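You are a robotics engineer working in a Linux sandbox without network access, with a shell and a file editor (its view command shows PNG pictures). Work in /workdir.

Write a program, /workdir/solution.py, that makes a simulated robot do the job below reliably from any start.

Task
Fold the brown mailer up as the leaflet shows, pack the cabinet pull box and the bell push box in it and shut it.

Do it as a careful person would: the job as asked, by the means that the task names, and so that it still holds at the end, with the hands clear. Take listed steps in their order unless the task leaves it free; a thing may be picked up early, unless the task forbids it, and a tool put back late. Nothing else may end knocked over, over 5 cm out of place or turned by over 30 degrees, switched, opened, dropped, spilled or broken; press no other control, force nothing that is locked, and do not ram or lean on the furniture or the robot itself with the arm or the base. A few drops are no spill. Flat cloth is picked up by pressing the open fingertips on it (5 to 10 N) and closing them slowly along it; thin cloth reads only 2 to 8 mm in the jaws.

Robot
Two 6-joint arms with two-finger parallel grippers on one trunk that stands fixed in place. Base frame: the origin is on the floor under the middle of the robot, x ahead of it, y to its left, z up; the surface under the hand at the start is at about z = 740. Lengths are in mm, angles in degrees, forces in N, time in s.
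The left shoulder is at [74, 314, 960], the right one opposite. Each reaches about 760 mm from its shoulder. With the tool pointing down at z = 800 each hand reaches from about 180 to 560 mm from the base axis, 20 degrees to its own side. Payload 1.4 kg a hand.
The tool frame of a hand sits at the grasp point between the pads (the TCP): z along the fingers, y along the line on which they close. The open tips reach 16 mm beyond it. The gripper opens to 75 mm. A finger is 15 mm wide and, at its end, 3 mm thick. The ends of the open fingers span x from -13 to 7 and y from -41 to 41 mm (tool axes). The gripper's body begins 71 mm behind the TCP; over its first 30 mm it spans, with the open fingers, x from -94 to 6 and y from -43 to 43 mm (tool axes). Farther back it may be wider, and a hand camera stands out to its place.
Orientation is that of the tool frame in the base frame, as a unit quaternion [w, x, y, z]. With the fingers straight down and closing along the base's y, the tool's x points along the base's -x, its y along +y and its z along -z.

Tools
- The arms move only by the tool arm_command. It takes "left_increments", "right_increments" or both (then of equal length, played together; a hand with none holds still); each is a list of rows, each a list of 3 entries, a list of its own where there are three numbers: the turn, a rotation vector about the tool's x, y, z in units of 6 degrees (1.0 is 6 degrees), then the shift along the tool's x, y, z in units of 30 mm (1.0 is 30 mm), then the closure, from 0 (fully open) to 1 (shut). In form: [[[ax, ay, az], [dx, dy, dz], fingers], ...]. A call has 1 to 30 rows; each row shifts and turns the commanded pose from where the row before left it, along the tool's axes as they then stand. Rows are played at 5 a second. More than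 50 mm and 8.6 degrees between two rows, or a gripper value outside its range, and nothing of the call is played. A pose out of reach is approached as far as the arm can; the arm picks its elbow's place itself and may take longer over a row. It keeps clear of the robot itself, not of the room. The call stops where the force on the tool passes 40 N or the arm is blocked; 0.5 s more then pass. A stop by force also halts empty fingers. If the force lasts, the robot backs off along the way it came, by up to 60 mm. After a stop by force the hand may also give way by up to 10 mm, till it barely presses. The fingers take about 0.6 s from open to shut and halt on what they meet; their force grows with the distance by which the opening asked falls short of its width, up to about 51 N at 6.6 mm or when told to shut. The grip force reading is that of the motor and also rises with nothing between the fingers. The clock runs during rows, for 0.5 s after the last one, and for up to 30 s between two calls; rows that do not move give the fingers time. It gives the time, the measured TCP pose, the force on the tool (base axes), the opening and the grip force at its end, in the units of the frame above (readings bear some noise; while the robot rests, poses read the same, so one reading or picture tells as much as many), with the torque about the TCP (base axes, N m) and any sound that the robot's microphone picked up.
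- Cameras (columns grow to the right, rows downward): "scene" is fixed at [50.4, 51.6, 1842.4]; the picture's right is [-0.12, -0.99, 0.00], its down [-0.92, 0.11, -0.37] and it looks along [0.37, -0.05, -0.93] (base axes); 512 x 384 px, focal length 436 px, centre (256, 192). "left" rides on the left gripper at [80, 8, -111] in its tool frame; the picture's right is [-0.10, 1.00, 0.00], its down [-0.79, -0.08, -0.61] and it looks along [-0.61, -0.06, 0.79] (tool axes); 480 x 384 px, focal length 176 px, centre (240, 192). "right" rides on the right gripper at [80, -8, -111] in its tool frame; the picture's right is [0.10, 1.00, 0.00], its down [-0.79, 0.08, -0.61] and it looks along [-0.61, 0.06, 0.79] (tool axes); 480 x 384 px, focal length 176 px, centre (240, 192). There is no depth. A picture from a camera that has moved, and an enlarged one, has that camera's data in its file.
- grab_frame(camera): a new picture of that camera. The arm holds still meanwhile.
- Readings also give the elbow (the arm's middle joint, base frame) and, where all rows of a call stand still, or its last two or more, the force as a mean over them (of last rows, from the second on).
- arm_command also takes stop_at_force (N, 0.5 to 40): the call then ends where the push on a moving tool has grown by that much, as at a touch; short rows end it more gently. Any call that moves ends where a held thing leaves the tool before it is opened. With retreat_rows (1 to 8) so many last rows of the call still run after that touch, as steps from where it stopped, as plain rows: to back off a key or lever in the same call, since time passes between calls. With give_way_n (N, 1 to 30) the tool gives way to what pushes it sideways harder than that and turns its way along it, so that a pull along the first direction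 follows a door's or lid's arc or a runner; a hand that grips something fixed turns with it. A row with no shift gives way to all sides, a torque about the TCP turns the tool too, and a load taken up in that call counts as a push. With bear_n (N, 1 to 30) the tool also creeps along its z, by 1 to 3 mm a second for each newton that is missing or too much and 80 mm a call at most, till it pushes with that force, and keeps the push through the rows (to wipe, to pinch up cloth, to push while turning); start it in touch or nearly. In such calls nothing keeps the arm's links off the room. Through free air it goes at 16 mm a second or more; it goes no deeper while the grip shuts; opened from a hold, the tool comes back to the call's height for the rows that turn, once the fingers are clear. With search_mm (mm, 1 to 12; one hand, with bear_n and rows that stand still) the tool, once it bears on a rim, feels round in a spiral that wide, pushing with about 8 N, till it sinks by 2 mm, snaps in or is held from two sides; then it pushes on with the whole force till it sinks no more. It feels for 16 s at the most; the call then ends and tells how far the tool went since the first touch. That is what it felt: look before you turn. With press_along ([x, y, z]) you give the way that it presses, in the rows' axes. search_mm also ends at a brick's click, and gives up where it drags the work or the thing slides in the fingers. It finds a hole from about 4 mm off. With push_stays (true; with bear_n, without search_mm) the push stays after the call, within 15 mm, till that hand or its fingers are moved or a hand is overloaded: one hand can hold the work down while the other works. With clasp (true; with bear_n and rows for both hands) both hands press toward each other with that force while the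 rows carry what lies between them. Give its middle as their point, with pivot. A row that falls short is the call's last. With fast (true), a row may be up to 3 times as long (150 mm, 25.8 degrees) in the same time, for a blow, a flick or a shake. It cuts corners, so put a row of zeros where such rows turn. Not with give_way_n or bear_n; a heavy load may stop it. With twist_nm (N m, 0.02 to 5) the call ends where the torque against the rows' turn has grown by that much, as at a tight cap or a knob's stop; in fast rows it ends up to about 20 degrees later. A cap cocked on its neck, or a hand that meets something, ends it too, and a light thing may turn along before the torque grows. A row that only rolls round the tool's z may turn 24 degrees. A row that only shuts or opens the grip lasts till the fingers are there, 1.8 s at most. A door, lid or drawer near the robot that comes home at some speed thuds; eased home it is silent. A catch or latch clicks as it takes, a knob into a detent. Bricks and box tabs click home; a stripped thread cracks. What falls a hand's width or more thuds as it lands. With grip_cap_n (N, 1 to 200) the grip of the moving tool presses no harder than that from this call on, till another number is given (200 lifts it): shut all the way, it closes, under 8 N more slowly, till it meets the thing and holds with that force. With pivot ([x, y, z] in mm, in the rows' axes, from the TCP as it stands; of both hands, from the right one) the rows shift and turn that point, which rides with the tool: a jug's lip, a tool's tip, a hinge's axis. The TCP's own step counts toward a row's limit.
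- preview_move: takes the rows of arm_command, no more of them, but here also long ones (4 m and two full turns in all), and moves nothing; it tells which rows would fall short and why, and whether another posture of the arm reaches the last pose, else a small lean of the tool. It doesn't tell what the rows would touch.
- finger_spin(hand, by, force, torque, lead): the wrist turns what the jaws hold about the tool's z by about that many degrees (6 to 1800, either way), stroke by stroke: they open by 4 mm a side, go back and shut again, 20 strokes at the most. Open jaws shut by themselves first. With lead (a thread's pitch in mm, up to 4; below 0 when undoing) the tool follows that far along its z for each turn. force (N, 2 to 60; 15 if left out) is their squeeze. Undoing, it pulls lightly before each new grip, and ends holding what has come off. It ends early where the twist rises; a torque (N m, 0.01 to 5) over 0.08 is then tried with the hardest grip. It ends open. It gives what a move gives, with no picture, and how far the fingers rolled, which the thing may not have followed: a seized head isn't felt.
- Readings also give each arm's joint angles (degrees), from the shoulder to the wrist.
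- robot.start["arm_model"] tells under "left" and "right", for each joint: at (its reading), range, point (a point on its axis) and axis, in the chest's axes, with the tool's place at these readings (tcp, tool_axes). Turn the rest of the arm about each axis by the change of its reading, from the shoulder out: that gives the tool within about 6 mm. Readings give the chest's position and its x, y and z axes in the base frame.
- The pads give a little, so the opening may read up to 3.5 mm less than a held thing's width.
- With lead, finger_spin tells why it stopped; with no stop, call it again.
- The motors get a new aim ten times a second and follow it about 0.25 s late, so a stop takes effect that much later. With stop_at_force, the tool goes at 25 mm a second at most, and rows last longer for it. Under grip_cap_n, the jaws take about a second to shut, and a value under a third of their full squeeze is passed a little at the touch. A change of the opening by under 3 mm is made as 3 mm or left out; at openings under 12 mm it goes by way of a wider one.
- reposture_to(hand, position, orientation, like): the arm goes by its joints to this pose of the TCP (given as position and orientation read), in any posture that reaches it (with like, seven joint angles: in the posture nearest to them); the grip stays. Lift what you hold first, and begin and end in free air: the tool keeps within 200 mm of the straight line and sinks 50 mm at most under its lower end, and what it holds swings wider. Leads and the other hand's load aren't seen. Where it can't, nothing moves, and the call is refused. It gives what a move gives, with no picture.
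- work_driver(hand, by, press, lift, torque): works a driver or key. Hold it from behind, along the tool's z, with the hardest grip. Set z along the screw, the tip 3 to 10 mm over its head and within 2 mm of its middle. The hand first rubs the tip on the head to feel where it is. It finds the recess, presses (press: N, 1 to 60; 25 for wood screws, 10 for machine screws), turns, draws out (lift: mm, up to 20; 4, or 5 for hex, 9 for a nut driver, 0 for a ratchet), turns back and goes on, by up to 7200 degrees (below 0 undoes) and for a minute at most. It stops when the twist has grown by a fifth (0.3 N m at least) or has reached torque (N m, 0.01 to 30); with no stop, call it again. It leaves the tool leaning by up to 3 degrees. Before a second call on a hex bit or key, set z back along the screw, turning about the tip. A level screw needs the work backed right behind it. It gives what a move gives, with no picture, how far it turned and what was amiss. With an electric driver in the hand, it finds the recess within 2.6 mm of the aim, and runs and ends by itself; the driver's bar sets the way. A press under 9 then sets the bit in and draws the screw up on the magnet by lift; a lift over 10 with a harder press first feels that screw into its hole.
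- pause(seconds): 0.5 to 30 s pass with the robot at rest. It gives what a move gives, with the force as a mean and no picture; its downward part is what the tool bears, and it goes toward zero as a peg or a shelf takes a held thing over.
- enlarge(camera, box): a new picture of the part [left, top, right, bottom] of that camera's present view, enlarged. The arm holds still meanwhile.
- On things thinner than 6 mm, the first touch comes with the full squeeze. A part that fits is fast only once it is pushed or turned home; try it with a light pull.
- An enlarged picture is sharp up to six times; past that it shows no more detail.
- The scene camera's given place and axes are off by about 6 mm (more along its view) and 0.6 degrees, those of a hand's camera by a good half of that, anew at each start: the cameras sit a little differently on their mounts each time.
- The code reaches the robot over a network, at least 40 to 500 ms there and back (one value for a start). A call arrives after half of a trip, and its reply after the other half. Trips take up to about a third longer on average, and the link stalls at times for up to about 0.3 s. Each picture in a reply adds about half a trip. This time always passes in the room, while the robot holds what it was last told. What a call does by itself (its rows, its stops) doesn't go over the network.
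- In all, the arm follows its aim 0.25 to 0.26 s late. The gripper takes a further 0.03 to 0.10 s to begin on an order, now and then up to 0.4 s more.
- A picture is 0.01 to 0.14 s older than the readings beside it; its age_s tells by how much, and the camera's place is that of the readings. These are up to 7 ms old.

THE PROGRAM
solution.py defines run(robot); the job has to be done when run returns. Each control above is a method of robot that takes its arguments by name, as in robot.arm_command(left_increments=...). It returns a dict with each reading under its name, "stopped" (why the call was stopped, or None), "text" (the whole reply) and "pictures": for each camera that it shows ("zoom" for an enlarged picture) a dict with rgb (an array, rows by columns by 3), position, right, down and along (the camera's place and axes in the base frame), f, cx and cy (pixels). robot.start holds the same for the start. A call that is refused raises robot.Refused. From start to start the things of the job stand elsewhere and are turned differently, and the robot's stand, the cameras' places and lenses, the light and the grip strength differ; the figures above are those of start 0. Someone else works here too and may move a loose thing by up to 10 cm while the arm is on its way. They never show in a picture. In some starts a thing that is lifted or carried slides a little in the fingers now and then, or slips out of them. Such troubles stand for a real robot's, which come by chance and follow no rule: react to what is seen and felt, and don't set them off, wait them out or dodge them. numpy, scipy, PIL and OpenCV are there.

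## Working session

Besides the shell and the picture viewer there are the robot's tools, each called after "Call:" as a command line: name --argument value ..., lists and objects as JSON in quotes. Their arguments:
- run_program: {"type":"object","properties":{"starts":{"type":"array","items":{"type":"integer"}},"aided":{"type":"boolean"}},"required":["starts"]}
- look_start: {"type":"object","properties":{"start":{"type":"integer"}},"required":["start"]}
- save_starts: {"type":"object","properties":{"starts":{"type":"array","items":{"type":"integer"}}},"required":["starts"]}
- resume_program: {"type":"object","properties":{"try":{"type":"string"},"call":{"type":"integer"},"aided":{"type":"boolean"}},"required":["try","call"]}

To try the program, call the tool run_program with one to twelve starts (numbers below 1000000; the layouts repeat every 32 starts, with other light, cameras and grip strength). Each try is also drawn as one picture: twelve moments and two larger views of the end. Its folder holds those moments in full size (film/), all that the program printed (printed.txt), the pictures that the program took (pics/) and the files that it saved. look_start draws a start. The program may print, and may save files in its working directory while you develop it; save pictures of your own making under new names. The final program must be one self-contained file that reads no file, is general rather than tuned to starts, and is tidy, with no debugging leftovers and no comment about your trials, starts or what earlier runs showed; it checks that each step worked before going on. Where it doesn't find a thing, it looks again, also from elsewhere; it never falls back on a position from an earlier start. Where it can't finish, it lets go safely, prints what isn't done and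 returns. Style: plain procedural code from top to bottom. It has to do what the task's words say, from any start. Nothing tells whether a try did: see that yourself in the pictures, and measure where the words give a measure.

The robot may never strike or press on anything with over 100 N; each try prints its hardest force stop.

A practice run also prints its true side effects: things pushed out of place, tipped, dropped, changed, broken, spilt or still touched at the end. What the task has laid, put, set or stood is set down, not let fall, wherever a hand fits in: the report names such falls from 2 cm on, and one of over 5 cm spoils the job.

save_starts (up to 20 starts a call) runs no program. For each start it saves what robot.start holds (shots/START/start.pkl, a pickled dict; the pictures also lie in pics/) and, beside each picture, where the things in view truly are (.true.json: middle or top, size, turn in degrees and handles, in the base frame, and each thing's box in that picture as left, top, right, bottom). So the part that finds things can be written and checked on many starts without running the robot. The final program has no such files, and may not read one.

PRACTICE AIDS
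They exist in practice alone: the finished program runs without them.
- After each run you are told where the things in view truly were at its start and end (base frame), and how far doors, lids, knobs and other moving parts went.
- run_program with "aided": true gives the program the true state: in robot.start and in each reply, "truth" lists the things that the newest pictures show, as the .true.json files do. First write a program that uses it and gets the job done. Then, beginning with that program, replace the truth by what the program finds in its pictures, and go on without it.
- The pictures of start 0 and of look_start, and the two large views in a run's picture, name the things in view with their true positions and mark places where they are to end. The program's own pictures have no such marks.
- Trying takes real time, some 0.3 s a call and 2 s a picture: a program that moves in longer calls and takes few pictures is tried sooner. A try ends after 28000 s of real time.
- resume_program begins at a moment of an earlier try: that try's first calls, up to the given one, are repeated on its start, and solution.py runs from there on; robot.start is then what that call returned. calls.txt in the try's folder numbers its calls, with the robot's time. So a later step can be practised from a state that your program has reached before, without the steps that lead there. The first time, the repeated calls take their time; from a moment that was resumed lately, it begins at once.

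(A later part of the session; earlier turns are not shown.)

Call:
run_program --starts '[160,168,170,172,184,179,165,190,177,169,166,189]' --aided true

```text
start 160: the program ran to its end; ended at 1772 s after 839 calls; force stops 0; side effects: none; picture: runs/061_start160/film.png
truly, at the start (base frame, mm): brown mailer middle [414.0, 109.0, 741.0], turned -119.0 degrees; cabinet pull box middle [642.0, 400.0, 750.0], turned 165.0 degrees; brown mailer inside top [418.0, 107.0, 743.0], turned -119.0 degrees; bell push box middle [364.0, -210.0, 750.0], turned 153.0 degrees; brown mailer right inner wall middle [314.0, -70.0, 741.0], turned to 0.0 degrees (shut 90.0, open 0.0); brown mailer right wall top middle [332.0, -39.0, 741.0], turned to 0.0 degrees (shut 90.0, open 0.0); brown mailer right outer wall middle [350.0, -7.0, 741.0], turned to 0.0 degrees (shut 90.0, open 0.0); brown mailer right back ear middle [436.0, -44.0, 741.0], turned to 0.0 degrees (shut 90.0, open 0.0); brown mailer right front ear middle [273.0, 47.0, 741.0], turned to -0.0 degrees (shut 90.0, open 0.0); brown mailer right lid wing middle [525.0, -81.0, 741.0], turned to 0.0 degrees (shut 90.0, open 0.0); brown mailer back wall middle [498.0, 62.0, 741.0], turned to -0.0 degrees (shut 90.0, open 0.0); brown mailer front wall middle [332.0, 155.0, 741.0], turned to 0.0 degrees (shut 90.0, open 0.0); brown mailer lid middle [579.0, 17.0, 741.0], turned to -0.0 degrees (shut 90.0, open 0.0); brown mailer left front ear middle [392.0, 261.0, 741.0], turned to -0.0 degrees (shut 90.0, open 0.0); brown mailer tuck flap middle [657.0, -27.0, 741.0], turned to -0.0 degrees (shut 90.0, open 0.0); brown mailer left back ear middle [556.0, 170.0, 741.0], turned to 0.0 degrees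 (shut 90.0, open 0.0)
truly, at the end (base frame, mm): brown mailer middle [447.0, -24.0, 741.0], turned -89.0 degrees; cabinet pull box middle [482.0, -24.0, 753.0], turned 91.0 degrees; brown mailer inside top [451.0, -24.0, 743.0], turned -89.0 degrees; bell push box middle [433.0, -30.0, 753.0], turned -89.0 degrees; brown mailer left wall top middle [446.0, 71.0, 809.0], turned to 86.7 degrees (shut 90.0, open 0.0); brown mailer right wall top middle [448.0, -119.0, 809.0], turned to 87.7 degrees (shut 90.0, open 0.0); brown mailer left front ear middle [412.0, 71.0, 774.0], turned to 89.5 degrees (shut 90.0, open 0.0); brown mailer right front ear middle [414.0, -120.0, 774.0], turned to 89.5 degrees (shut 90.0, open 0.0); brown mailer left lid wing middle [447.0, 57.0, 782.0], turned to 103.2 degrees (shut 90.0, open 0.0); brown mailer left outer wall middle [446.0, 74.0, 775.0], turned to 89.6 degrees (shut 90.0, open 0.0); brown mailer left inner wall middle [446.0, 67.0, 776.0], turned to 92.7 degrees (shut 90.0, open 0.0); brown mailer right lid wing middle [449.0, -108.0, 781.0], turned to 97.4 degrees (shut 90.0, open 0.0); brown mailer right outer wall middle [448.0, -123.0, 775.0], turned to 89.6 degrees (shut 90.0, open 0.0); brown mailer right inner wall middle [448.0, -115.0, 776.0], turned to 91.7 degrees (shut 90.0, open 0.0); brown mailer lid middle [448.0, -24.0, 806.0], turned to 91.1 degrees (shut 90.0, open 0.0); brown mailer front wall middle [385.0, -25.0, 775.0], turned to 89.2 degrees (shut 90.0, open 0.0)
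truly, parts that move: brown mailer right inner wall turns from 90 (shut) to 0 (open) degrees: 0 at the start, 0 to 107.9 on the way, 91.7 at the end; brown mailer right wall top turns from 90 (shut) to 0 (open) degrees: 0 at the start, 0 to 98.5 on the way, 87.7 at the end; brown mailer right outer wall turns from 90 (shut) to 0 (open) degrees: 0 at the start, 0 to 90.6 on the way, 89.6 at the end; brown mailer right back ear turns from 90 (shut) to 0 (open) degrees: 0 at the start, -7.9 to 169.1 on the way, 89.6 at the end; brown mailer right front ear turns from 90 (shut) to 0 (open) degrees: -0 at the start, -76.5 to 170.6 on the way, 89.5 at the end; brown mailer right lid wing turns from 90 (shut) to 0 (open) degrees: 0 at the start, -4.9 to 170.4 on the way, 97.4 at the end; brown mailer back wall turns from 90 (shut) to 0 (open) degrees: -0 at the start, -0 to 139.9 on the way, 91.1 at the end; brown mailer front wall turns from 90 (shut) to 0 (open) degrees: 0 at the start, 0 to 160.7 on the way, 89.2 at the end
lift the wing: the edge of the left wing was missed
pack the bell push box: the bell push box is not in the fingers
DONE

start 168: the program ran to its end; ended at 1492 s after 849 calls; force stops 0; side effects: none; picture: runs/061_start168/film.png
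truly, at the start (base frame, mm): brown mailer middle [364.0, 196.0, 741.0], turned -88.0 degrees; cabinet pull box middle [446.0, 479.0, 750.0], turned -66.0 degrees; brown mailer inside top [368.0, 196.0, 743.0], turned -88.0 degrees; bell push box middle [307.0, -234.0, 750.0], turned -23.0 degrees; brown mailer right front ear middle [275.0, 70.0, 741.0], turned to -0.0 degrees (shut 90.0, open 0.0); brown mailer right inner wall middle [372.0, -9.0, 741.0], turned to 0.0 degrees (shut 90.0, open 0.0); brown mailer right wall top middle [371.0, 27.0, 741.0], turned to 0.0 degrees (shut 90.0, open 0.0); brown mailer right outer wall middle [369.0, 64.0, 741.0], turned to 0.0 degrees (shut 90.0, open 0.0); brown mailer front wall middle [270.0, 193.0, 741.0], turned to 0.0 degrees (shut 90.0, open 0.0); brown mailer right back ear middle [463.0, 77.0, 741.0], turned to 0.0 degrees (shut 90.0, open 0.0); brown mailer back wall middle [460.0, 200.0, 741.0], turned to -0.0 degrees (shut 90.0, open 0.0); brown mailer left inner wall middle [357.0, 401.0, 741.0], turned to 0.0 degrees (shut 90.0, open 0.0); brown mailer left front ear middle [266.0, 315.0, 741.0], turned to -0.0 degrees (shut 90.0, open 0.0); brown mailer left wall top middle [358.0, 365.0, 741.0], turned to 0.0 degrees (shut 90.0, open 0.0); brown mailer right lid wing middle [558.0, 91.0, 741.0], turned to 0.0 degrees (shut 90.0, open 0.0); brown mailer left outer wall middle [360.0, 328.0, 741.0], turned to 0.0 degrees (shut 90.0, open 0.0)
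truly, at the end (base frame, mm): brown mailer middle [449.0, -29.0, 741.0], turned -86.0 degrees; cabinet pull box middle [485.0, -30.0, 753.0], turned 93.0 degrees; brown mailer inside top [453.0, -29.0, 743.0], turned -86.0 degrees; bell push box middle [436.0, -32.0, 753.0], turned 92.0 degrees; brown mailer left wall top middle [441.0, 66.0, 809.0], turned to 88.2 degrees (shut 90.0, open 0.0); brown mailer right wall top middle [456.0, -124.0, 809.0], turned to 84.5 degrees (shut 90.0, open 0.0); brown mailer left front ear middle [407.0, 63.0, 774.0], turned to 89.5 degrees (shut 90.0, open 0.0); brown mailer left lid wing middle [443.0, 52.0, 782.0], turned to 103.2 degrees (shut 90.0, open 0.0); brown mailer right front ear middle [422.0, -127.0, 774.0], turned to 89.5 degrees (shut 90.0, open 0.0); brown mailer left outer wall middle [441.0, 69.0, 775.0], turned to 89.6 degrees (shut 90.0, open 0.0); brown mailer left inner wall middle [442.0, 62.0, 776.0], turned to 91.1 degrees (shut 90.0, open 0.0); brown mailer right lid wing middle [456.0, -113.0, 781.0], turned to 96.0 degrees (shut 90.0, open 0.0); brown mailer lid middle [449.0, -29.0, 806.0], turned to 91.1 degrees (shut 90.0, open 0.0); brown mailer right inner wall middle [456.0, -120.0, 776.0], turned to 94.8 degrees (shut 90.0, open 0.0); brown mailer right outer wall middle [456.0, -127.0, 775.0], turned to 89.6 degrees (shut 90.0, open 0.0); brown mailer front wall middle [387.0, -34.0, 775.0], turned to 89.2 degrees (shut 90.0, open 0.0)
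truly, parts that move: brown mailer right front ear turns from 90 (shut) to 0 (open) degrees: -0 at the start, -78 to 172 on the way, 89.5 at the end; brown mailer right inner wall turns from 90 (shut) to 0 (open) degrees: 0 at the start, 0 to 109 on the way, 94.8 at the end; brown mailer right wall top turns from 90 (shut) to 0 (open) degrees: 0 at the start, 0 to 99 on the way, 84.5 at the end; brown mailer right outer wall turns from 90 (shut) to 0 (open) degrees: 0 at the start, 0 to 90.6 on the way, 89.6 at the end; brown mailer front wall turns from 90 (shut) to 0 (open) degrees: 0 at the start, 0 to 161 on the way, 89.2 at the end; brown mailer right back ear turns from 90 (shut) to 0 (open) degrees: 0 at the start, -1.2 to 171.2 on the way, 89.6 at the end; brown mailer back wall turns from 90 (shut) to 0 (open) degrees: -0 at the start, -0.1 to 139.8 on the way, 91.1 at the end; brown mailer left inner wall turns from 90 (shut) to 0 (open) degrees: 0 at the start, 0 to 109.1 on the way, 91.1 at the end
shut the lid: the wing was missed
DONE

start 170: the program ran to its end; ended at 1675 s after 869 calls; force stops 0; side effects: none; picture: runs/061_start170/film.png
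truly, at the start (base frame, mm): brown mailer middle [368.0, -38.0, 741.0], turned 137.0 degrees; cabinet pull box middle [583.0, 377.0, 750.0], turned -25.0 degrees; brown mailer inside top [365.0, -41.0, 743.0], turned 137.0 degrees; bell push box middle [424.0, -368.0, 750.0], turned -161.0 degrees; brown mailer back wall middle [302.0, -107.0, 741.0], turned to -0.0 degrees (shut 90.0, open 0.0); brown mailer lid middle [239.0, -175.0, 741.0], turned to -0.0 degrees (shut 90.0, open 0.0); brown mailer right back ear middle [214.0, -22.0, 741.0], turned to 0.0 degrees (shut 90.0, open 0.0); brown mailer right lid wing middle [157.0, -99.0, 741.0], turned to 0.0 degrees (shut 90.0, open 0.0); brown mailer right outer wall middle [272.0, 53.0, 741.0], turned to 0.0 degrees (shut 90.0, open 0.0); brown mailer tuck flap middle [177.0, -240.0, 741.0], turned to -0.0 degrees (shut 90.0, open 0.0); brown mailer left back ear middle [393.0, -190.0, 741.0], turned to 0.0 degrees (shut 90.0, open 0.0); brown mailer left lid wing middle [320.0, -252.0, 741.0], turned to 0.0 degrees (shut 90.0, open 0.0); brown mailer right wall top middle [245.0, 78.0, 741.0], turned to 0.0 degrees (shut 90.0, open 0.0); brown mailer right inner wall middle [218.0, 103.0, 741.0], turned to 0.0 degrees (shut 90.0, open 0.0); brown mailer left outer wall middle [464.0, -128.0, 741.0], turned to 0.0 degrees (shut 90.0, open 0.0); brown mailer front wall middle [433.0, 31.0, 741.0], turned to 0.0 degrees (shut 90.0, open 0.0)
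truly, at the end (base frame, mm): brown mailer middle [453.0, -5.0, 741.0], turned -84.0 degrees; cabinet pull box middle [487.0, -9.0, 753.0], turned -84.0 degrees; brown mailer inside top [457.0, -4.0, 743.0], turned -84.0 degrees; bell push box middle [434.0, -11.0, 753.0], turned -85.0 degrees; brown mailer left wall top middle [444.0, 90.0, 809.0], turned to 82.6 degrees (shut 90.0, open 0.0); brown mailer right wall top middle [462.0, -99.0, 809.0], turned to 86.9 degrees (shut 90.0, open 0.0); brown mailer left front ear middle [410.0, 87.0, 774.0], turned to 89.6 degrees (shut 90.0, open 0.0); brown mailer right front ear middle [428.0, -102.0, 774.0], turned to 89.5 degrees (shut 90.0, open 0.0); brown mailer left lid wing middle [446.0, 76.0, 782.0], turned to 103.2 degrees (shut 90.0, open 0.0); brown mailer left outer wall middle [443.0, 94.0, 775.0], turned to 89.6 degrees (shut 90.0, open 0.0); brown mailer left inner wall middle [444.0, 86.0, 776.0], turned to 96.7 degrees (shut 90.0, open 0.0); brown mailer right lid wing middle [462.0, -88.0, 781.0], turned to 96.1 degrees (shut 90.0, open 0.0); brown mailer right outer wall middle [462.0, -103.0, 775.0], turned to 89.6 degrees (shut 90.0, open 0.0); brown mailer right inner wall middle [462.0, -95.0, 776.0], turned to 92.5 degrees (shut 90.0, open 0.0); brown mailer lid middle [453.0, -4.0, 806.0], turned to 91.3 degrees (shut 90.0, open 0.0); brown mailer front wall middle [391.0, -10.0, 775.0], turned to 89.3 degrees (shut 90.0, open 0.0)
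truly, parts that move: brown mailer back wall turns from 90 (shut) to 0 (open) degrees: -0 at the start, -0.1 to 139.1 on the way, 90.9 at the end; brown mailer lid turns from 90 (shut) to 0 (open) degrees: -0 at the start, -6 to 91.3 on the way, 91.3 at the end; brown mailer right back ear turns from 90 (shut) to 0 (open) degrees: 0 at the start, -1.1 to 170.6 on the way, 89.6 at the end; brown mailer right lid wing turns from 90 (shut) to 0 (open) degrees: 0 at the start, -4.1 to 172 on the way, 96.1 at the end; brown mailer right outer wall turns from 90 (shut) to 0 (open) degrees: 0 at the start, 0 to 90.6 on the way, 89.6 at the end; brown mailer tuck flap turns from 90 (shut) to 0 (open) degrees: -0 at the start, -0 to 114.8 on the way, 88.3 at the end; brown mailer left back ear turns from 90 (shut) to 0 (open) degrees: 0 at the start, -6.6 to 172 on the way, 89.6 at the end; brown mailer left lid wing turns from 90 (shut) to 0 (open) degrees: 0 at the start, -33.1 to 172 on the way, 103.2 at the end
shut the lid: the wing was missed
DONE

start 172: the program ran to its end; ended at 1663 s after 869 calls; force stops 0; side effects: none; picture: runs/061_start172/film.png
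truly, at the start (base frame, mm): brown mailer middle [552.0, 121.0, 741.0], turned 91.0 degrees; cabinet pull box middle [443.0, 459.0, 750.0], turned 90.0 degrees; brown mailer inside top [548.0, 121.0, 743.0], turned 91.0 degrees; bell push box middle [337.0, -103.0, 750.0], turned -112.0 degrees; brown mailer right lid wing middle [361.0, 230.0, 741.0], turned to 0.0 degrees (shut 90.0, open 0.0); leaflet middle [719.0, -298.0, 873.0], turned -97.0 degrees; brown mailer right inner wall middle [549.0, 326.0, 741.0], turned to 0.0 degrees (shut 90.0, open 0.0)
truly, at the end (base frame, mm): brown mailer middle [443.0, -28.0, 741.0], turned -87.0 degrees; cabinet pull box middle [477.0, -29.0, 753.0], turned -87.0 degrees; brown mailer inside top [447.0, -28.0, 743.0], turned -87.0 degrees; bell push box middle [429.0, -30.0, 753.0], turned -87.0 degrees; brown mailer left wall top middle [437.0, 67.0, 808.0], turned to 91.3 degrees (shut 90.0, open 0.0); brown mailer right wall top middle [448.0, -123.0, 809.0], turned to 86.9 degrees (shut 90.0, open 0.0); brown mailer left front ear middle [403.0, 65.0, 774.0], turned to 89.6 degrees (shut 90.0, open 0.0); brown mailer right front ear middle [414.0, -125.0, 774.0], turned to 89.5 degrees (shut 90.0, open 0.0); brown mailer left lid wing middle [439.0, 53.0, 782.0], turned to 103.2 degrees (shut 90.0, open 0.0); brown mailer left outer wall middle [437.0, 71.0, 775.0], turned to 89.6 degrees (shut 90.0, open 0.0); brown mailer left inner wall middle [438.0, 63.0, 775.0], turned to 88.1 degrees (shut 90.0, open 0.0); brown mailer right lid wing middle [448.0, -112.0, 781.0], turned to 96.7 degrees (shut 90.0, open 0.0); brown mailer right outer wall middle [449.0, -126.0, 775.0], turned to 89.6 degrees (shut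 90.0, open 0.0); brown mailer right inner wall middle [448.0, -119.0, 776.0], turned to 92.4 degrees (shut 90.0, open 0.0); brown mailer lid middle [443.0, -28.0, 806.0], turned to 91.1 degrees (shut 90.0, open 0.0); brown mailer front wall middle [381.0, -31.0, 775.0], turned to 89.2 degrees (shut 90.0, open 0.0)
truly, parts that move: brown mailer right lid wing turns from 90 (shut) to 0 (open) degrees: 0 at the start, 0 to 169.1 on the way, 96.7 at the end; brown mailer right inner wall turns from 90 (shut) to 0 (open) degrees: 0 at the start, 0 to 109.1 on the way, 92.4 at the end; brown mailer right back ear turns from 90 (shut) to 0 (open) degrees: 0 at the start, -1.2 to 172 on the way, 89.6 at the end; brown mailer tuck flap turns from 90 (shut) to 0 (open) degrees: -0 at the start, -0 to 114.8 on the way, 88.5 at the end; brown mailer lid turns from 90 (shut) to 0 (open) degrees: -0 at the start, -0.9 to 91.1 on the way, 91.1 at the end; brown mailer right wall top turns from 90 (shut) to 0 (open) degrees: 0 at the start, 0 to 98.9 on the way, 86.9 at the end; brown mailer right outer wall turns from 90 (shut) to 0 (open) degrees: 0 at the start, 0 to 90.6 on the way, 89.6 at the end; brown mailer back wall turns from 90 (shut) to 0 (open) degrees: -0 at the start, -0 to 139.6 on the way, 91.1 at the end
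DONE

start 184: the program ran to its end; ended at 1934 s after 946 calls; force stops 0; side effects: none; picture: runs/061_start184/film.png
truly, at the start (base frame, mm): brown mailer middle [335.0, -30.0, 741.0], turned -83.0 degrees; cabinet pull box middle [525.0, 218.0, 750.0], turned -19.0 degrees; brown mailer inside top [339.0, -29.0, 743.0], turned -83.0 degrees; bell push box middle [513.0, -238.0, 750.0], turned 66.0 degrees; brown mailer right inner wall middle [361.0, -233.0, 741.0], turned to 0.0 degrees (shut 90.0, open 0.0); brown mailer right wall top middle [356.0, -197.0, 741.0], turned to 0.0 degrees (shut 90.0, open 0.0); brown mailer right front ear middle [258.0, -163.0, 741.0], turned to -0.0 degrees (shut 90.0, open 0.0); brown mailer right outer wall middle [352.0, -161.0, 741.0], turned to 0.0 degrees (shut 90.0, open 0.0); brown mailer left inner wall middle [310.0, 174.0, 741.0], turned to 0.0 degrees (shut 90.0, open 0.0); brown mailer left wall top middle [315.0, 138.0, 741.0], turned to 0.0 degrees (shut 90.0, open 0.0); brown mailer right back ear middle [443.0, -140.0, 741.0], turned to 0.0 degrees (shut 90.0, open 0.0)
truly, at the end (base frame, mm): brown mailer middle [501.0, 17.0, 741.0], turned -67.0 degrees; cabinet pull box middle [536.0, 26.0, 753.0], turned -67.0 degrees; brown mailer inside top [505.0, 18.0, 743.0], turned -67.0 degrees; bell push box middle [492.0, 8.0, 753.0], turned 113.0 degrees; brown mailer tuck flap middle [437.0, -11.0, 877.0], turned to 27.2 degrees (shut 90.0, open 0.0); brown mailer left lid wing middle [466.0, 90.0, 821.0], turned to 102.9 degrees (shut 90.0, open 0.0); brown mailer left wall top middle [464.0, 104.0, 809.0], turned to 87.4 degrees (shut 90.0, open 0.0); brown mailer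 lid middle [510.0, 21.0, 841.0], turned to 55.6 degrees (shut 90.0, open 0.0); brown mailer left front ear middle [433.0, 91.0, 774.0], turned to 89.6 degrees (shut 90.0, open 0.0); brown mailer left outer wall middle [462.0, 107.0, 775.0], turned to 89.6 degrees (shut 90.0, open 0.0); brown mailer left inner wall middle [465.0, 101.0, 776.0], turned to 91.9 degrees (shut 90.0, open 0.0); brown mailer right lid wing middle [530.0, -63.0, 821.0], turned to 94.6 degrees (shut 90.0, open 0.0); brown mailer right wall top middle [538.0, -71.0, 809.0], turned to 85.2 degrees (shut 90.0, open 0.0); brown mailer right front ear middle [507.0, -84.0, 774.0], turned to 89.6 degrees (shut 90.0, open 0.0); brown mailer front wall middle [444.0, -7.0, 775.0], turned to 90.4 degrees (shut 90.0, open 0.0); brown mailer right inner wall middle [536.0, -68.0, 776.0], turned to 94.2 degrees (shut 90.0, open 0.0)
truly, parts that move: brown mailer right inner wall turns from 90 (shut) to 0 (open) degrees: 0 at the start, 0 to 109.3 on the way, 94.2 at the end; brown mailer right wall top turns from 90 (shut) to 0 (open) degrees: 0 at the start, 0 to 98.3 on the way, 85.2 at the end; brown mailer right front ear turns from 90 (shut) to 0 (open) degrees: -0 at the start, -77.9 to 166.1 on the way, 89.6 at the end; brown mailer right outer wall turns from 90 (shut) to 0 (open) degrees: 0 at the start, 0 to 90.5 on the way, 89.6 at the end; brown mailer left inner wall turns from 90 (shut) to 0 (open) degrees: 0 at the start, 0 to 109.5 on the way, 91.9 at the end; brown mailer left wall top turns from 90 (shut) to 0 (open) degrees: 0 at the start, 0 to 99.8 on the way, 87.4 at the end; brown mailer right back ear turns from 90 (shut) to 0 (open) degrees: 0 at the start, -1.2 to 172 on the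 way, 89.6 at the end; brown mailer left outer wall turns from 90 (shut) to 0 (open) degrees: 0 at the start, 0 to 90.4 on the way, 89.6 at the end
shut the lid: the mailer has been moved
DONE

start 179: the program ran to its end; ended at 1843 s after 882 calls; force stops 1, the hardest at 40 N; side effects: none; picture: runs/061_start179/film.png
truly, at the start (base frame, mm): brown mailer middle [317.0, -51.0, 741.0], turned 28.0 degrees; cabinet pull box middle [490.0, 279.0, 750.0], turned 149.0 degrees; brown mailer inside top [315.0, -48.0, 743.0], turned 28.0 degrees; bell push box middle [450.0, -348.0, 750.0], turned 76.0 degrees; brown mailer right back ear middle [381.0, 89.0, 741.0], turned to 0.0 degrees (shut 90.0, open 0.0); brown mailer right lid wing middle [327.0, 168.0, 741.0], turned to 0.0 degrees (shut 90.0, open 0.0); brown mailer back wall middle [273.0, 33.0, 741.0], turned to -0.0 degrees (shut 90.0, open 0.0); brown mailer lid middle [229.0, 115.0, 741.0], turned to -0.0 degrees (shut 90.0, open 0.0); brown mailer right outer wall middle [434.0, 10.0, 741.0], turned to 0.0 degrees (shut 90.0, open 0.0); brown mailer tuck flap middle [187.0, 194.0, 741.0], turned to -0.0 degrees (shut 90.0, open 0.0); brown mailer right wall top middle [466.0, 28.0, 741.0], turned to 0.0 degrees (shut 90.0, open 0.0); brown mailer left front ear middle [253.0, -192.0, 741.0], turned to -0.0 degrees (shut 90.0, open 0.0); brown mailer front wall middle [362.0, -135.0, 741.0], turned to 0.0 degrees (shut 90.0, open 0.0); brown mailer right inner wall middle [498.0, 45.0, 741.0], turned to 0.0 degrees (shut 90.0, open 0.0); brown mailer left lid wing middle [130.0, 63.0, 741.0], turned to 0.0 degrees (shut 90.0, open 0.0); brown mailer left back ear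 middle [165.0, -26.0, 741.0], turned to 0.0 degrees (shut 90.0, open 0.0)
truly, at the end (base frame, mm): brown mailer middle [429.0, -17.0, 741.0], turned -88.0 degrees; cabinet pull box middle [465.0, -17.0, 753.0], turned 92.0 degrees; brown mailer inside top [433.0, -16.0, 743.0], turned -88.0 degrees; bell push box middle [417.0, -22.0, 753.0], turned -88.0 degrees; brown mailer left wall top middle [425.0, 79.0, 809.0], turned to 86.8 degrees (shut 90.0, open 0.0); brown mailer right wall top middle [433.0, -112.0, 809.0], turned to 83.0 degrees (shut 90.0, open 0.0); brown mailer left front ear middle [391.0, 77.0, 774.0], turned to 89.5 degrees (shut 90.0, open 0.0); brown mailer right front ear middle [399.0, -113.0, 774.0], turned to 89.6 degrees (shut 90.0, open 0.0); brown mailer left lid wing middle [426.0, 65.0, 782.0], turned to 103.2 degrees (shut 90.0, open 0.0); brown mailer left outer wall middle [425.0, 82.0, 775.0], turned to 89.6 degrees (shut 90.0, open 0.0); brown mailer left inner wall middle [425.0, 75.0, 776.0], turned to 92.6 degrees (shut 90.0, open 0.0); brown mailer right lid wing middle [433.0, -100.0, 781.0], turned to 97.4 degrees (shut 90.0, open 0.0); brown mailer right outer wall middle [434.0, -115.0, 775.0], turned to 89.6 degrees (shut 90.0, open 0.0); brown mailer right inner wall middle [433.0, -108.0, 776.0], turned to 96.4 degrees (shut 90.0, open 0.0); brown mailer lid middle [429.0, -17.0, 806.0], turned to 91.1 degrees (shut 90.0, open 0.0); brown mailer front wall middle [367.0, -19.0, 775.0], turned to 89.2 degrees (shut 90.0, open 0.0)
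truly, parts that move: brown mailer right back ear turns from 90 (shut) to 0 (open) degrees: 0 at the start, -1.2 to 172 on the way, 89.6 at the end; brown mailer right lid wing turns from 90 (shut) to 0 (open) degrees: 0 at the start, -1.5 to 170.7 on the way, 97.4 at the end; brown mailer back wall turns from 90 (shut) to 0 (open) degrees: -0 at the start, -0 to 139.4 on the way, 91.1 at the end; brown mailer lid turns from 90 (shut) to 0 (open) degrees: -0 at the start, -1.2 to 91.1 on the way, 91.1 at the end; brown mailer right outer wall turns from 90 (shut) to 0 (open) degrees: 0 at the start, 0 to 90.6 on the way, 89.6 at the end; brown mailer tuck flap turns from 90 (shut) to 0 (open) degrees: -0 at the start, -0 to 114.8 on the way, 88.5 at the end; brown mailer right wall top turns from 90 (shut) to 0 (open) degrees: 0 at the start, -0.2 to 98 on the way, 83 at the end; brown mailer left front ear turns from 90 (shut) to 0 (open) degrees: -0 at the start, -75.3 to 172 on the way, 89.5 at the end
raise the front wall: stopped in row 6 (left hand): the force on the tool passed its limit at 40 N (the readings are from after the stop); the commanded pose is now the measured one
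DONE

start 165: the program ran to its end; ended at 1940 s after 931 calls; force stops 0; side effects: none; picture: runs/061_start165/film.png
truly, at the start (base frame, mm): brown mailer middle [477.0, 99.0, 741.0], turned 164.0 degrees; cabinet pull box middle [671.0, 368.0, 750.0], turned 0.0 degrees; brown mailer inside top [476.0, 95.0, 743.0], turned 164.0 degrees; bell push box middle [343.0, -254.0, 750.0], turned 126.0 degrees; brown mailer right lid wing middle [317.0, -52.0, 741.0], turned to 0.0 degrees (shut 90.0, open 0.0); brown mailer lid middle [425.0, -82.0, 741.0], turned to -0.0 degrees (shut 90.0, open 0.0); brown mailer tuck flap middle [400.0, -168.0, 741.0], turned to -0.0 degrees (shut 90.0, open 0.0); brown mailer right back ear middle [334.0, 43.0, 741.0], turned to 0.0 degrees (shut 90.0, open 0.0); brown mailer back wall middle [451.0, 8.0, 741.0], turned to -0.0 degrees (shut 90.0, open 0.0); brown mailer right front ear middle [385.0, 223.0, 741.0], turned to -0.0 degrees (shut 90.0, open 0.0); brown mailer right inner wall middle [280.0, 156.0, 741.0], turned to 0.0 degrees (shut 90.0, open 0.0); brown mailer right wall top middle [315.0, 146.0, 741.0], turned to 0.0 degrees (shut 90.0, open 0.0); brown mailer right outer wall middle [350.0, 136.0, 741.0], turned to 0.0 degrees (shut 90.0, open 0.0); brown mailer left lid wing middle [533.0, -113.0, 741.0], turned to 0.0 degrees (shut 90.0, open 0.0); brown mailer front wall middle [503.0, 190.0, 741.0], turned to 0.0 degrees (shut 90.0, open 0.0); brown mailer left back ear middle [569.0, -25.0, 741.0], turned to 0.0 degrees (shut 90.0, open 0.0)
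truly, at the end (base frame, mm): brown mailer middle [437.0, -20.0, 741.0], turned -88.0 degrees; cabinet pull box middle [473.0, -21.0, 753.0], turned -89.0 degrees; brown mailer inside top [441.0, -19.0, 743.0], turned -88.0 degrees; bell push box middle [425.0, -19.0, 753.0], turned -89.0 degrees; brown mailer left wall top middle [433.0, 76.0, 809.0], turned to 85.8 degrees (shut 90.0, open 0.0); brown mailer right wall top middle [440.0, -115.0, 809.0], turned to 88.7 degrees (shut 90.0, open 0.0); brown mailer left front ear middle [399.0, 74.0, 774.0], turned to 89.5 degrees (shut 90.0, open 0.0); brown mailer right front ear middle [406.0, -116.0, 774.0], turned to 89.5 degrees (shut 90.0, open 0.0); brown mailer left lid wing middle [434.0, 62.0, 782.0], turned to 103.2 degrees (shut 90.0, open 0.0); brown mailer left outer wall middle [433.0, 79.0, 775.0], turned to 89.6 degrees (shut 90.0, open 0.0); brown mailer left inner wall middle [433.0, 72.0, 776.0], turned to 93.6 degrees (shut 90.0, open 0.0); brown mailer right lid wing middle [440.0, -103.0, 781.0], turned to 97.4 degrees (shut 90.0, open 0.0); brown mailer right outer wall middle [440.0, -118.0, 775.0], turned to 89.6 degrees (shut 90.0, open 0.0); brown mailer right inner wall middle [440.0, -111.0, 776.0], turned to 90.7 degrees (shut 90.0, open 0.0); brown mailer lid middle [437.0, -20.0, 806.0], turned to 91.1 degrees (shut 90.0, open 0.0); brown mailer front wall middle [375.0, -22.0, 775.0], turned to 89.2 degrees (shut 90.0, open 0.0)
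truly, parts that move: brown mailer right lid wing turns from 90 (shut) to 0 (open) degrees: 0 at the start, -1.4 to 170 on the way, 97.4 at the end; brown mailer lid turns from 90 (shut) to 0 (open) degrees: -0 at the start, -1.7 to 91.1 on the way, 91.1 at the end; brown mailer tuck flap turns from 90 (shut) to 0 (open) degrees: -0 at the start, -0 to 114.8 on the way, 88.5 at the end; brown mailer right back ear turns from 90 (shut) to 0 (open) degrees: 0 at the start, -1.3 to 172 on the way, 89.6 at the end; brown mailer back wall turns from 90 (shut) to 0 (open) degrees: -0 at the start, -0 to 139.8 on the way, 91.1 at the end; brown mailer right front ear turns from 90 (shut) to 0 (open) degrees: -0 at the start, -78.9 to 170.7 on the way, 89.5 at the end; brown mailer right inner wall turns from 90 (shut) to 0 (open) degrees: 0 at the start, 0 to 107.1 on the way, 90.7 at the end; brown mailer right wall top turns from 90 (shut) to 0 (open) degrees: 0 at the start, 0 to 98.4 on the way, 88.7 at the end
lift the wing: the edge of the left wing was missed
DONE

start 190: the program ran to its end; ended at 1356 s after 805 calls; force stops 0; side effects: none; picture: runs/061_start190/film.png
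truly, at the start (base frame, mm): brown mailer middle [391.0, 297.0, 741.0], turned -161.0 degrees; cabinet pull box middle [277.0, 515.0, 750.0], turned -12.0 degrees; brown mailer inside top [393.0, 293.0, 743.0], turned -161.0 degrees; bell push box middle [386.0, -259.0, 750.0], turned 37.0 degrees; brown mailer front wall middle [361.0, 387.0, 741.0], turned to 0.0 degrees (shut 90.0, open 0.0); brown mailer right front ear middle [245.0, 346.0, 741.0], turned to -0.0 degrees (shut 90.0, open 0.0); brown mailer right outer wall middle [267.0, 254.0, 741.0], turned to 0.0 degrees (shut 90.0, open 0.0); brown mailer right wall top middle [232.0, 242.0, 741.0], turned to 0.0 degrees (shut 90.0, open 0.0); brown mailer left front ear middle [477.0, 425.0, 741.0], turned to -0.0 degrees (shut 90.0, open 0.0); brown mailer right inner wall middle [197.0, 231.0, 741.0], turned to 0.0 degrees (shut 90.0, open 0.0); brown mailer right back ear middle [306.0, 169.0, 741.0], turned to 0.0 degrees (shut 90.0, open 0.0); brown mailer back wall middle [422.0, 207.0, 741.0], turned to -0.0 degrees (shut 90.0, open 0.0); brown mailer left outer wall middle [516.0, 340.0, 741.0], turned to 0.0 degrees (shut 90.0, open 0.0); brown mailer left wall top middle [551.0, 352.0, 741.0], turned to 0.0 degrees (shut 90.0, open 0.0); brown mailer left back ear middle [538.0, 248.0, 741.0], turned to 0.0 degrees (shut 90.0, open 0.0); brown mailer left inner wall middle [585.0, 363.0, 741.0], turned to 0.0 degrees (shut 90.0, open 0.0)
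truly, at the end (base frame, mm): brown mailer middle [440.0, -16.0, 741.0], turned -85.0 degrees; cabinet pull box middle [476.0, -17.0, 753.0], turned -86.0 degrees; brown mailer inside top [444.0, -16.0, 743.0], turned -85.0 degrees; bell push box middle [428.0, -19.0, 753.0], turned 93.0 degrees; brown mailer left wall top middle [432.0, 79.0, 809.0], turned to 84.4 degrees (shut 90.0, open 0.0); brown mailer right wall top middle [448.0, -111.0, 809.0], turned to 87.4 degrees (shut 90.0, open 0.0); brown mailer left front ear middle [398.0, 76.0, 774.0], turned to 89.6 degrees (shut 90.0, open 0.0); brown mailer right front ear middle [413.0, -114.0, 774.0], turned to 89.5 degrees (shut 90.0, open 0.0); brown mailer left lid wing middle [434.0, 65.0, 782.0], turned to 103.2 degrees (shut 90.0, open 0.0); brown mailer left outer wall middle [432.0, 82.0, 775.0], turned to 89.6 degrees (shut 90.0, open 0.0); brown mailer left inner wall middle [433.0, 75.0, 776.0], turned to 94.9 degrees (shut 90.0, open 0.0); brown mailer right lid wing middle [447.0, -100.0, 781.0], turned to 95.6 degrees (shut 90.0, open 0.0); brown mailer right outer wall middle [448.0, -114.0, 775.0], turned to 89.6 degrees (shut 90.0, open 0.0); brown mailer right inner wall middle [447.0, -107.0, 776.0], turned to 92.0 degrees (shut 90.0, open 0.0); brown mailer lid middle [440.0, -16.0, 806.0], turned to 91.1 degrees (shut 90.0, open 0.0); brown mailer front wall middle [378.0, -21.0, 775.0], turned to 89.3 degrees (shut 90.0, open 0.0)
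truly, parts that move: brown mailer front wall turns from 90 (shut) to 0 (open) degrees: 0 at the start, 0 to 160.9 on the way, 89.3 at the end; brown mailer right front ear turns from 90 (shut) to 0 (open) degrees: -0 at the start, -75.4 to 172 on the way, 89.5 at the end; brown mailer right outer wall turns from 90 (shut) to 0 (open) degrees: 0 at the start, 0 to 90.5 on the way, 89.6 at the end; brown mailer right wall top turns from 90 (shut) to 0 (open) degrees: 0 at the start, 0 to 98.1 on the way, 87.4 at the end; brown mailer left front ear turns from 90 (shut) to 0 (open) degrees: -0 at the start, -77.3 to 172 on the way, 89.6 at the end; brown mailer right inner wall turns from 90 (shut) to 0 (open) degrees: 0 at the start, 0 to 99.5 on the way, 92 at the end; brown mailer right back ear turns from 90 (shut) to 0 (open) degrees: 0 at the start, -1.2 to 162.9 on the way, 89.5 at the end; brown mailer back wall turns from 90 (shut) to 0 (open) degrees: -0 at the start, -0 to 139.3 on the way, 91.1 at the end
DONE

start 177: the program ran to its end; ended at 1370 s after 790 calls; force stops 0; side effects: none; picture: runs/061_start177/film.png
truly, at the start (base frame, mm): brown mailer middle [384.0, -94.0, 741.0], turned 102.0 degrees; cabinet pull box middle [329.0, 207.0, 750.0], turned 31.0 degrees; brown mailer inside top [381.0, -95.0, 743.0], turned 102.0 degrees; bell push box middle [370.0, -428.0, 750.0], turned -163.0 degrees; brown mailer right back ear middle [268.0, 7.0, 741.0], turned to 0.0 degrees (shut 90.0, open 0.0); brown mailer left back ear middle [317.0, -233.0, 741.0], turned to 0.0 degrees (shut 90.0, open 0.0); brown mailer left wall top middle [418.0, -259.0, 741.0], turned to 0.0 degrees (shut 90.0, open 0.0); brown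 mailer left outer wall middle [411.0, -223.0, 741.0], turned to 0.0 degrees (shut 90.0, open 0.0); brown mailer left inner wall middle [426.0, -295.0, 741.0], turned to 0.0 degrees (shut 90.0, open 0.0); brown mailer right wall top middle [351.0, 72.0, 741.0], turned to 0.0 degrees (shut 90.0, open 0.0); brown mailer right outer wall middle [358.0, 35.0, 741.0], turned to 0.0 degrees (shut 90.0, open 0.0); brown mailer right inner wall middle [343.0, 107.0, 741.0], turned to 0.0 degrees (shut 90.0, open 0.0); brown mailer right lid wing middle [177.0, -22.0, 741.0], turned to 0.0 degrees (shut 90.0, open 0.0); brown mailer left lid wing middle [222.0, -242.0, 741.0], turned to 0.0 degrees (shut 90.0, open 0.0); brown mailer left front ear middle [501.0, -195.0, 741.0], turned to -0.0 degrees (shut 90.0, open 0.0); brown mailer back wall middle [291.0, -113.0, 741.0], turned to -0.0 degrees (shut 90.0, open 0.0)
truly, at the end (base frame, mm): brown mailer middle [442.0, -7.0, 741.0], turned -86.0 degrees; cabinet pull box middle [479.0, -8.0, 753.0], turned -87.0 degrees; brown mailer inside top [446.0, -6.0, 743.0], turned -86.0 degrees; bell push box middle [431.0, -11.0, 753.0], turned -87.0 degrees; brown mailer left wall top middle [436.0, 88.0, 809.0], turned to 88.0 degrees (shut 90.0, open 0.0); brown mailer right wall top middle [448.0, -102.0, 809.0], turned to 88.4 degrees (shut 90.0, open 0.0); brown mailer left front ear middle [402.0, 86.0, 774.0], turned to 89.5 degrees (shut 90.0, open 0.0); brown mailer right front ear middle [414.0, -104.0, 774.0], turned to 89.5 degrees (shut 90.0, open 0.0); brown mailer left lid wing middle [438.0, 75.0, 782.0], turned to 103.2 degrees (shut 90.0, open 0.0); brown mailer left outer wall middle [436.0, 92.0, 775.0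], turned to 89.6 degrees (shut 90.0, open 0.0); brown mailer left inner wall middle [436.0, 85.0, 776.0], turned to 91.4 degrees (shut 90.0, open 0.0); brown mailer right lid wing middle [449.0, -91.0, 781.0], turned to 95.9 degrees (shut 90.0, open 0.0); brown mailer right outer wall middle [449.0, -105.0, 775.0], turned to 89.6 degrees (shut 90.0, open 0.0); brown mailer right inner wall middle [448.0, -98.0, 776.0], turned to 91.0 degrees (shut 90.0, open 0.0); brown mailer lid middle [443.0, -7.0, 806.0], turned to 91.3 degrees (shut 90.0, open 0.0); brown mailer front wall middle [381.0, -11.0, 775.0], turned to 89.3 degrees (shut 90.0, open 0.0)
truly, parts that move: brown mailer right back ear turns from 90 (shut) to 0 (open) degrees: 0 at the start, -1.2 to 171.9 on the way, 89.6 at the end; brown mailer left back ear turns from 90 (shut) to 0 (open) degrees: 0 at the start, -7.7 to 167.6 on the way, 89.6 at the end; brown mailer left wall top turns from 90 (shut) to 0 (open) degrees: 0 at the start, -0.1 to 98.7 on the way, 88 at the end; brown mailer left outer wall turns from 90 (shut) to 0 (open) degrees: 0 at the start, 0 to 90.4 on the way, 89.6 at the end; brown mailer left inner wall turns from 90 (shut) to 0 (open) degrees: 0 at the start, 0 to 99.5 on the way, 91.4 at the end; brown mailer right wall top turns from 90 (shut) to 0 (open) degrees: 0 at the start, 0 to 98.9 on the way, 88.4 at the end; brown mailer right outer wall turns from 90 (shut) to 0 (open) degrees: 0 at the start, 0 to 90.5 on the way, 89.6 at the end; brown mailer right inner wall turns from 90 (shut) to 0 (open) degrees: 0 at the start, 0 to 106.6 on the way, 91 at the end
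DONE

start 169: the program ran to its end; ended at 1415 s after 810 calls; force stops 0; side effects: none; picture: runs/061_start169/film.png
truly, at the start (base frame, mm): brown mailer middle [371.0, 84.0, 741.0], turned 179.0 degrees; cabinet pull box middle [496.0, 420.0, 750.0], turned 106.0 degrees; brown mailer inside top [371.0, 80.0, 743.0], turned 179.0 degrees; bell push box middle [451.0, -295.0, 750.0], turned 76.0 degrees; brown mailer tuck flap middle [366.0, -194.0, 741.0], turned to -0.0 degrees (shut 90.0, open 0.0); leaflet middle [717.0, -278.0, 873.0], turned -92.0 degrees; brown mailer lid middle [368.0, -104.0, 741.0], turned to -0.0 degrees (shut 90.0, open 0.0); brown mailer right front ear middle [251.0, 180.0, 741.0], turned to -0.0 degrees (shut 90.0, open 0.0); brown mailer right lid wing middle [256.0, -102.0, 741.0], turned to 0.0 degrees (shut 90.0, open 0.0); brown mailer left lid wing middle [480.0, -107.0, 741.0], turned to 0.0 degrees (shut 90.0, open 0.0); brown mailer front wall middle [373.0, 179.0, 741.0], turned to 0.0 degrees (shut 90.0, open 0.0)
truly, at the end (base frame, mm): brown mailer middle [449.0, -21.0, 741.0], turned -83.0 degrees; cabinet pull box middle [485.0, -21.0, 753.0], turned -84.0 degrees; brown mailer inside top [453.0, -20.0, 743.0], turned -83.0 degrees; bell push box middle [436.0, -24.0, 753.0], turned -84.0 degrees; brown mailer left wall top middle [437.0, 74.0, 808.0], turned to 91.5 degrees (shut 90.0, open 0.0); brown mailer right wall top middle [460.0, -115.0, 809.0], turned to 80.9 degrees (shut 90.0, open 0.0); brown mailer left front ear middle [403.0, 69.0, 774.0], turned to 89.5 degrees (shut 90.0, open 0.0); brown mailer right front ear middle [426.0, -119.0, 774.0], turned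 to 89.6 degrees (shut 90.0, open 0.0); brown mailer left lid wing middle [439.0, 60.0, 782.0], turned to 103.2 degrees (shut 90.0, open 0.0); brown mailer left outer wall middle [436.0, 77.0, 775.0], turned to 89.6 degrees (shut 90.0, open 0.0); brown mailer left inner wall middle [437.0, 70.0, 775.0], turned to 87.9 degrees (shut 90.0, open 0.0); brown mailer right lid wing middle [460.0, -104.0, 781.0], turned to 95.7 degrees (shut 90.0, open 0.0); brown mailer right inner wall middle [460.0, -111.0, 777.0], turned to 98.4 degrees (shut 90.0, open 0.0); brown mailer right outer wall middle [461.0, -118.0, 775.0], turned to 89.7 degrees (shut 90.0, open 0.0); brown mailer lid middle [449.0, -21.0, 806.0], turned to 91.2 degrees (shut 90.0, open 0.0); brown mailer front wall middle [387.0, -28.0, 775.0], turned to 89.3 degrees (shut 90.0, open 0.0)
truly, parts that move: brown mailer tuck flap turns from 90 (shut) to 0 (open) degrees: -0 at the start, -0 to 114.8 on the way, 88.4 at the end; brown mailer lid turns from 90 (shut) to 0 (open) degrees: -0 at the start, -2.6 to 91.2 on the way, 91.2 at the end; brown mailer right front ear turns from 90 (shut) to 0 (open) degrees: -0 at the start, -78 to 172 on the way, 89.6 at the end; brown mailer right lid wing turns from 90 (shut) to 0 (open) degrees: 0 at the start, 0 to 168.7 on the way, 95.7 at the end; brown mailer left lid wing turns from 90 (shut) to 0 (open) degrees: 0 at the start, -32.1 to 172 on the way, 103.2 at the end; brown mailer front wall turns from 90 (shut) to 0 (open) degrees: 0 at the start, 0 to 161.1 on the way, 89.3 at the end; brown mailer right outer wall turns from 90 (shut) to 0 (open) degrees: -0 at the start, -0 to 90.6 on the way, 89.7 at the end; brown mailer left front ear turns from 90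 (shut) to 0 (open) degrees: -0 at the start, -78 to 164.4 on the way, 89.5 at the end
DONE

start 166: the program ran to its end; ended at 1596 s after 893 calls; force stops 0; side effects: none; picture: runs/061_start166/film.png
truly, at the start (base frame, mm): brown mailer middle [477.0, 23.0, 741.0], turned 144.0 degrees; cabinet pull box middle [504.0, 332.0, 750.0], turned -94.0 degrees; brown mailer inside top [475.0, 20.0, 743.0], turned 144.0 degrees; bell push box middle [514.0, -380.0, 750.0], turned 79.0 degrees; brown mailer lid middle [367.0, -129.0, 741.0], turned to -0.0 degrees (shut 90.0, open 0.0); brown mailer tuck flap middle [314.0, -202.0, 741.0], turned to -0.0 degrees (shut 90.0, open 0.0); brown mailer right inner wall middle [311.0, 144.0, 741.0], turned to 0.0 degrees (shut 90.0, open 0.0); brown mailer left lid wing middle [457.0, -195.0, 741.0], turned to 0.0 degrees (shut 90.0, open 0.0); brown mailer right wall top middle [340.0, 122.0, 741.0], turned to 0.0 degrees (shut 90.0, open 0.0); brown mailer right outer wall middle [370.0, 101.0, 741.0], turned to 0.0 degrees (shut 90.0, open 0.0); brown mailer back wall middle [421.0, -54.0, 741.0], turned to -0.0 degrees (shut 90.0, open 0.0); brown mailer right lid wing middle [276.0, -64.0, 741.0], turned to 0.0 degrees (shut 90.0, open 0.0); brown mailer right back ear middle [323.0, 19.0, 741.0], turned to 0.0 degrees (shut 90.0, open 0.0); brown mailer right front ear middle [433.0, 171.0, 741.0], turned to -0.0 degrees (shut 90.0, open 0.0); brown mailer left back ear middle [522.0, -124.0, 741.0], turned to 0.0 degrees (shut 90.0, open 0.0); brown mailer front wall middle [533.0, 100.0, 741.0], turned to 0.0 degrees (shut 90.0, open 0.0)
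truly, at the end (base frame, mm): brown mailer middle [434.0, -2.0, 741.0], turned -85.0 degrees; cabinet pull box middle [470.0, -4.0, 753.0], turned -85.0 degrees; brown mailer inside top [438.0, -2.0, 743.0], turned -85.0 degrees; bell push box middle [421.0, -3.0, 753.0], turned -85.0 degrees; brown mailer left wall top middle [425.0, 93.0, 809.0], turned to 89.5 degrees (shut 90.0, open 0.0); brown mailer right wall top middle [442.0, -97.0, 809.0], turned to 85.8 degrees (shut 90.0, open 0.0); brown mailer left front ear middle [391.0, 89.0, 774.0], turned to 89.5 degrees (shut 90.0, open 0.0); brown mailer right front ear middle [408.0, -100.0, 774.0], turned to 89.5 degrees (shut 90.0, open 0.0); brown mailer left lid wing middle [427.0, 79.0, 782.0], turned to 103.2 degrees (shut 90.0, open 0.0); brown mailer left outer wall middle [425.0, 96.0, 775.0], turned to 89.6 degrees (shut 90.0, open 0.0); brown mailer left inner wall middle [425.0, 89.0, 776.0], turned to 89.9 degrees (shut 90.0, open 0.0); brown mailer right lid wing middle [442.0, -86.0, 781.0], turned to 95.8 degrees (shut 90.0, open 0.0); brown mailer right outer wall middle [443.0, -100.0, 775.0], turned to 89.6 degrees (shut 90.0, open 0.0); brown mailer right inner wall middle [442.0, -93.0, 776.0], turned to 93.5 degrees (shut 90.0, open 0.0); brown mailer lid middle [434.0, -2.0, 806.0], turned to 91.1 degrees (shut 90.0, open 0.0); brown mailer front wall middle [372.0, -8.0, 775.0], turned to 89.2 degrees (shut 90.0, open 0.0)
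truly, parts that move: brown mailer lid turns from 90 (shut) to 0 (open) degrees: -0 at the start, -6.2 to 91.1 on the way, 91.1 at the end; brown mailer tuck flap turns from 90 (shut) to 0 (open) degrees: -0 at the start, -0 to 114.8 on the way, 88.5 at the end; brown mailer right inner wall turns from 90 (shut) to 0 (open) degrees: 0 at the start, 0 to 99.1 on the way, 93.5 at the end; brown mailer left lid wing turns from 90 (shut) to 0 (open) degrees: 0 at the start, -32.9 to 172 on the way, 103.2 at the end; brown mailer right wall top turns from 90 (shut) to 0 (open) degrees: 0 at the start, 0 to 98.4 on the way, 85.8 at the end; brown mailer right outer wall turns from 90 (shut) to 0 (open) degrees: 0 at the start, 0 to 90.5 on the way, 89.6 at the end; brown mailer back wall turns from 90 (shut) to 0 (open) degrees: -0 at the start, -0.1 to 140.2 on the way, 91.1 at the end; brown mailer right lid wing turns from 90 (shut) to 0 (open) degrees: 0 at the start, 0 to 168.6 on the way, 95.8 at the end
set the bell push box aside: the right hand is held up
shut the lid: the wing was missed
DONE

start 189: the program ran to its end; ended at 1475 s after 817 calls; force stops 0; side effects: none; picture: runs/061_start189/film.png
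truly, at the start (base frame, mm): brown mailer middle [492.0, 73.0, 741.0], turned 94.0 degrees; cabinet pull box middle [418.0, 351.0, 750.0], turned 30.0 degrees; brown mailer inside top [488.0, 72.0, 743.0], turned 94.0 degrees; bell push box middle [342.0, -195.0, 750.0], turned -144.0 degrees; brown mailer right back ear middle [389.0, 188.0, 741.0], turned to 0.0 degrees (shut 90.0, open 0.0); brown mailer right lid wing middle [295.0, 171.0, 741.0], turned to 0.0 degrees (shut 90.0, open 0.0); brown mailer right inner wall middle [477.0, 277.0, 741.0], turned to 0.0 degrees (shut 90.0, open 0.0); brown mailer right wall top middle [479.0, 241.0, 741.0], turned to 0.0 degrees (shut 90.0, open 0.0); brown mailer left lid wing middle [311.0, -53.0, 741.0], turned to 0.0 degrees (shut 90.0, open 0.0); brown mailer right outer wall middle [482.0, 204.0, 741.0], turned to 0.0 degrees (shut 90.0, open 0.0); brown mailer lid middle [304.0, 59.0, 741.0], turned to -0.0 degrees (shut 90.0, open 0.0); brown mailer tuck flap middle [214.0, 52.0, 741.0], turned to -0.0 degrees (shut 90.0, open 0.0); brown mailer left back ear middle [407.0, -56.0, 741.0], turned to 0.0 degrees (shut 90.0, open 0.0); brown mailer back wall middle [397.0, 66.0, 741.0], turned to -0.0 degrees (shut 90.0, open 0.0); brown mailer right front ear middle [576.0, 202.0, 741.0], turned to -0.0 degrees (shut 90.0, open 0.0); brown mailer left outer wall middle [501.0, -59.0, 741.0], turned to 0.0 degrees (shut 90.0, open 0.0)
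truly, at the end (base frame, mm): brown mailer middle [440.0, -23.0, 741.0], turned -87.0 degrees; cabinet pull box middle [476.0, -21.0, 753.0], turned -88.0 degrees; brown mailer inside top [444.0, -22.0, 743.0], turned -87.0 degrees; bell push box middle [428.0, -26.0, 753.0], turned -88.0 degrees; brown mailer left wall top middle [435.0, 72.0, 809.0], turned to 86.9 degrees (shut 90.0, open 0.0); brown mailer right wall top middle [445.0, -118.0, 809.0], turned to 81.5 degrees (shut 90.0, open 0.0); brown mailer left front ear middle [401.0, 71.0, 774.0], turned to 89.5 degrees (shut 90.0, open 0.0); brown mailer right front ear middle [411.0, -119.0, 774.0], turned to 89.6 degrees (shut 90.0, open 0.0); brown mailer left lid wing middle [437.0, 59.0, 782.0], turned to 103.2 degrees (shut 90.0, open 0.0); brown mailer left outer wall middle [435.0, 76.0, 775.0], turned to 89.6 degrees (shut 90.0, open 0.0); brown mailer left inner wall middle [436.0, 69.0, 776.0], turned to 92.5 degrees (shut 90.0, open 0.0); brown mailer right lid wing middle [445.0, -107.0, 781.0], turned to 96.4 degrees (shut 90.0, open 0.0); brown mailer right inner wall middle [445.0, -114.0, 777.0], turned to 97.8 degrees (shut 90.0, open 0.0); brown mailer right outer wall middle [445.0, -121.0, 775.0], turned to 89.6 degrees (shut 90.0, open 0.0); brown mailer lid middle [441.0, -23.0, 806.0], turned to 91.2 degrees (shut 90.0, open 0.0); brown mailer front wall middle [379.0, -26.0, 775.0], turned to 89.3 degrees (shut 90.0, open 0.0)
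truly, parts that move: brown mailer right back ear turns from 90 (shut) to 0 (open) degrees: 0 at the start, -1.1 to 172 on the way, 89.6 at the end; brown mailer right lid wing turns from 90 (shut) to 0 (open) degrees: 0 at the start, 0 to 170.3 on the way, 96.4 at the end; brown mailer right inner wall turns from 90 (shut) to 0 (open) degrees: 0 at the start, 0 to 109.5 on the way, 97.8 at the end; brown mailer right wall top turns from 90 (shut) to 0 (open) degrees: 0 at the start, 0 to 98.4 on the way, 81.5 at the end; brown mailer left lid wing turns from 90 (shut) to 0 (open) degrees: 0 at the start, -32.6 to 172 on the way, 103.2 at the end; brown mailer right outer wall turns from 90 (shut) to 0 (open) degrees: 0 at the start, 0 to 90.6 on the way, 89.6 at the end; brown mailer lid turns from 90 (shut) to 0 (open) degrees: -0 at the start, -2.3 to 91.2 on the way, 91.2 at the end; brown mailer tuck flap turns from 90 (shut) to 0 (open) degrees: -0 at the start, -0 to 114.8 on the way, 88.4 at the end
DONE
```

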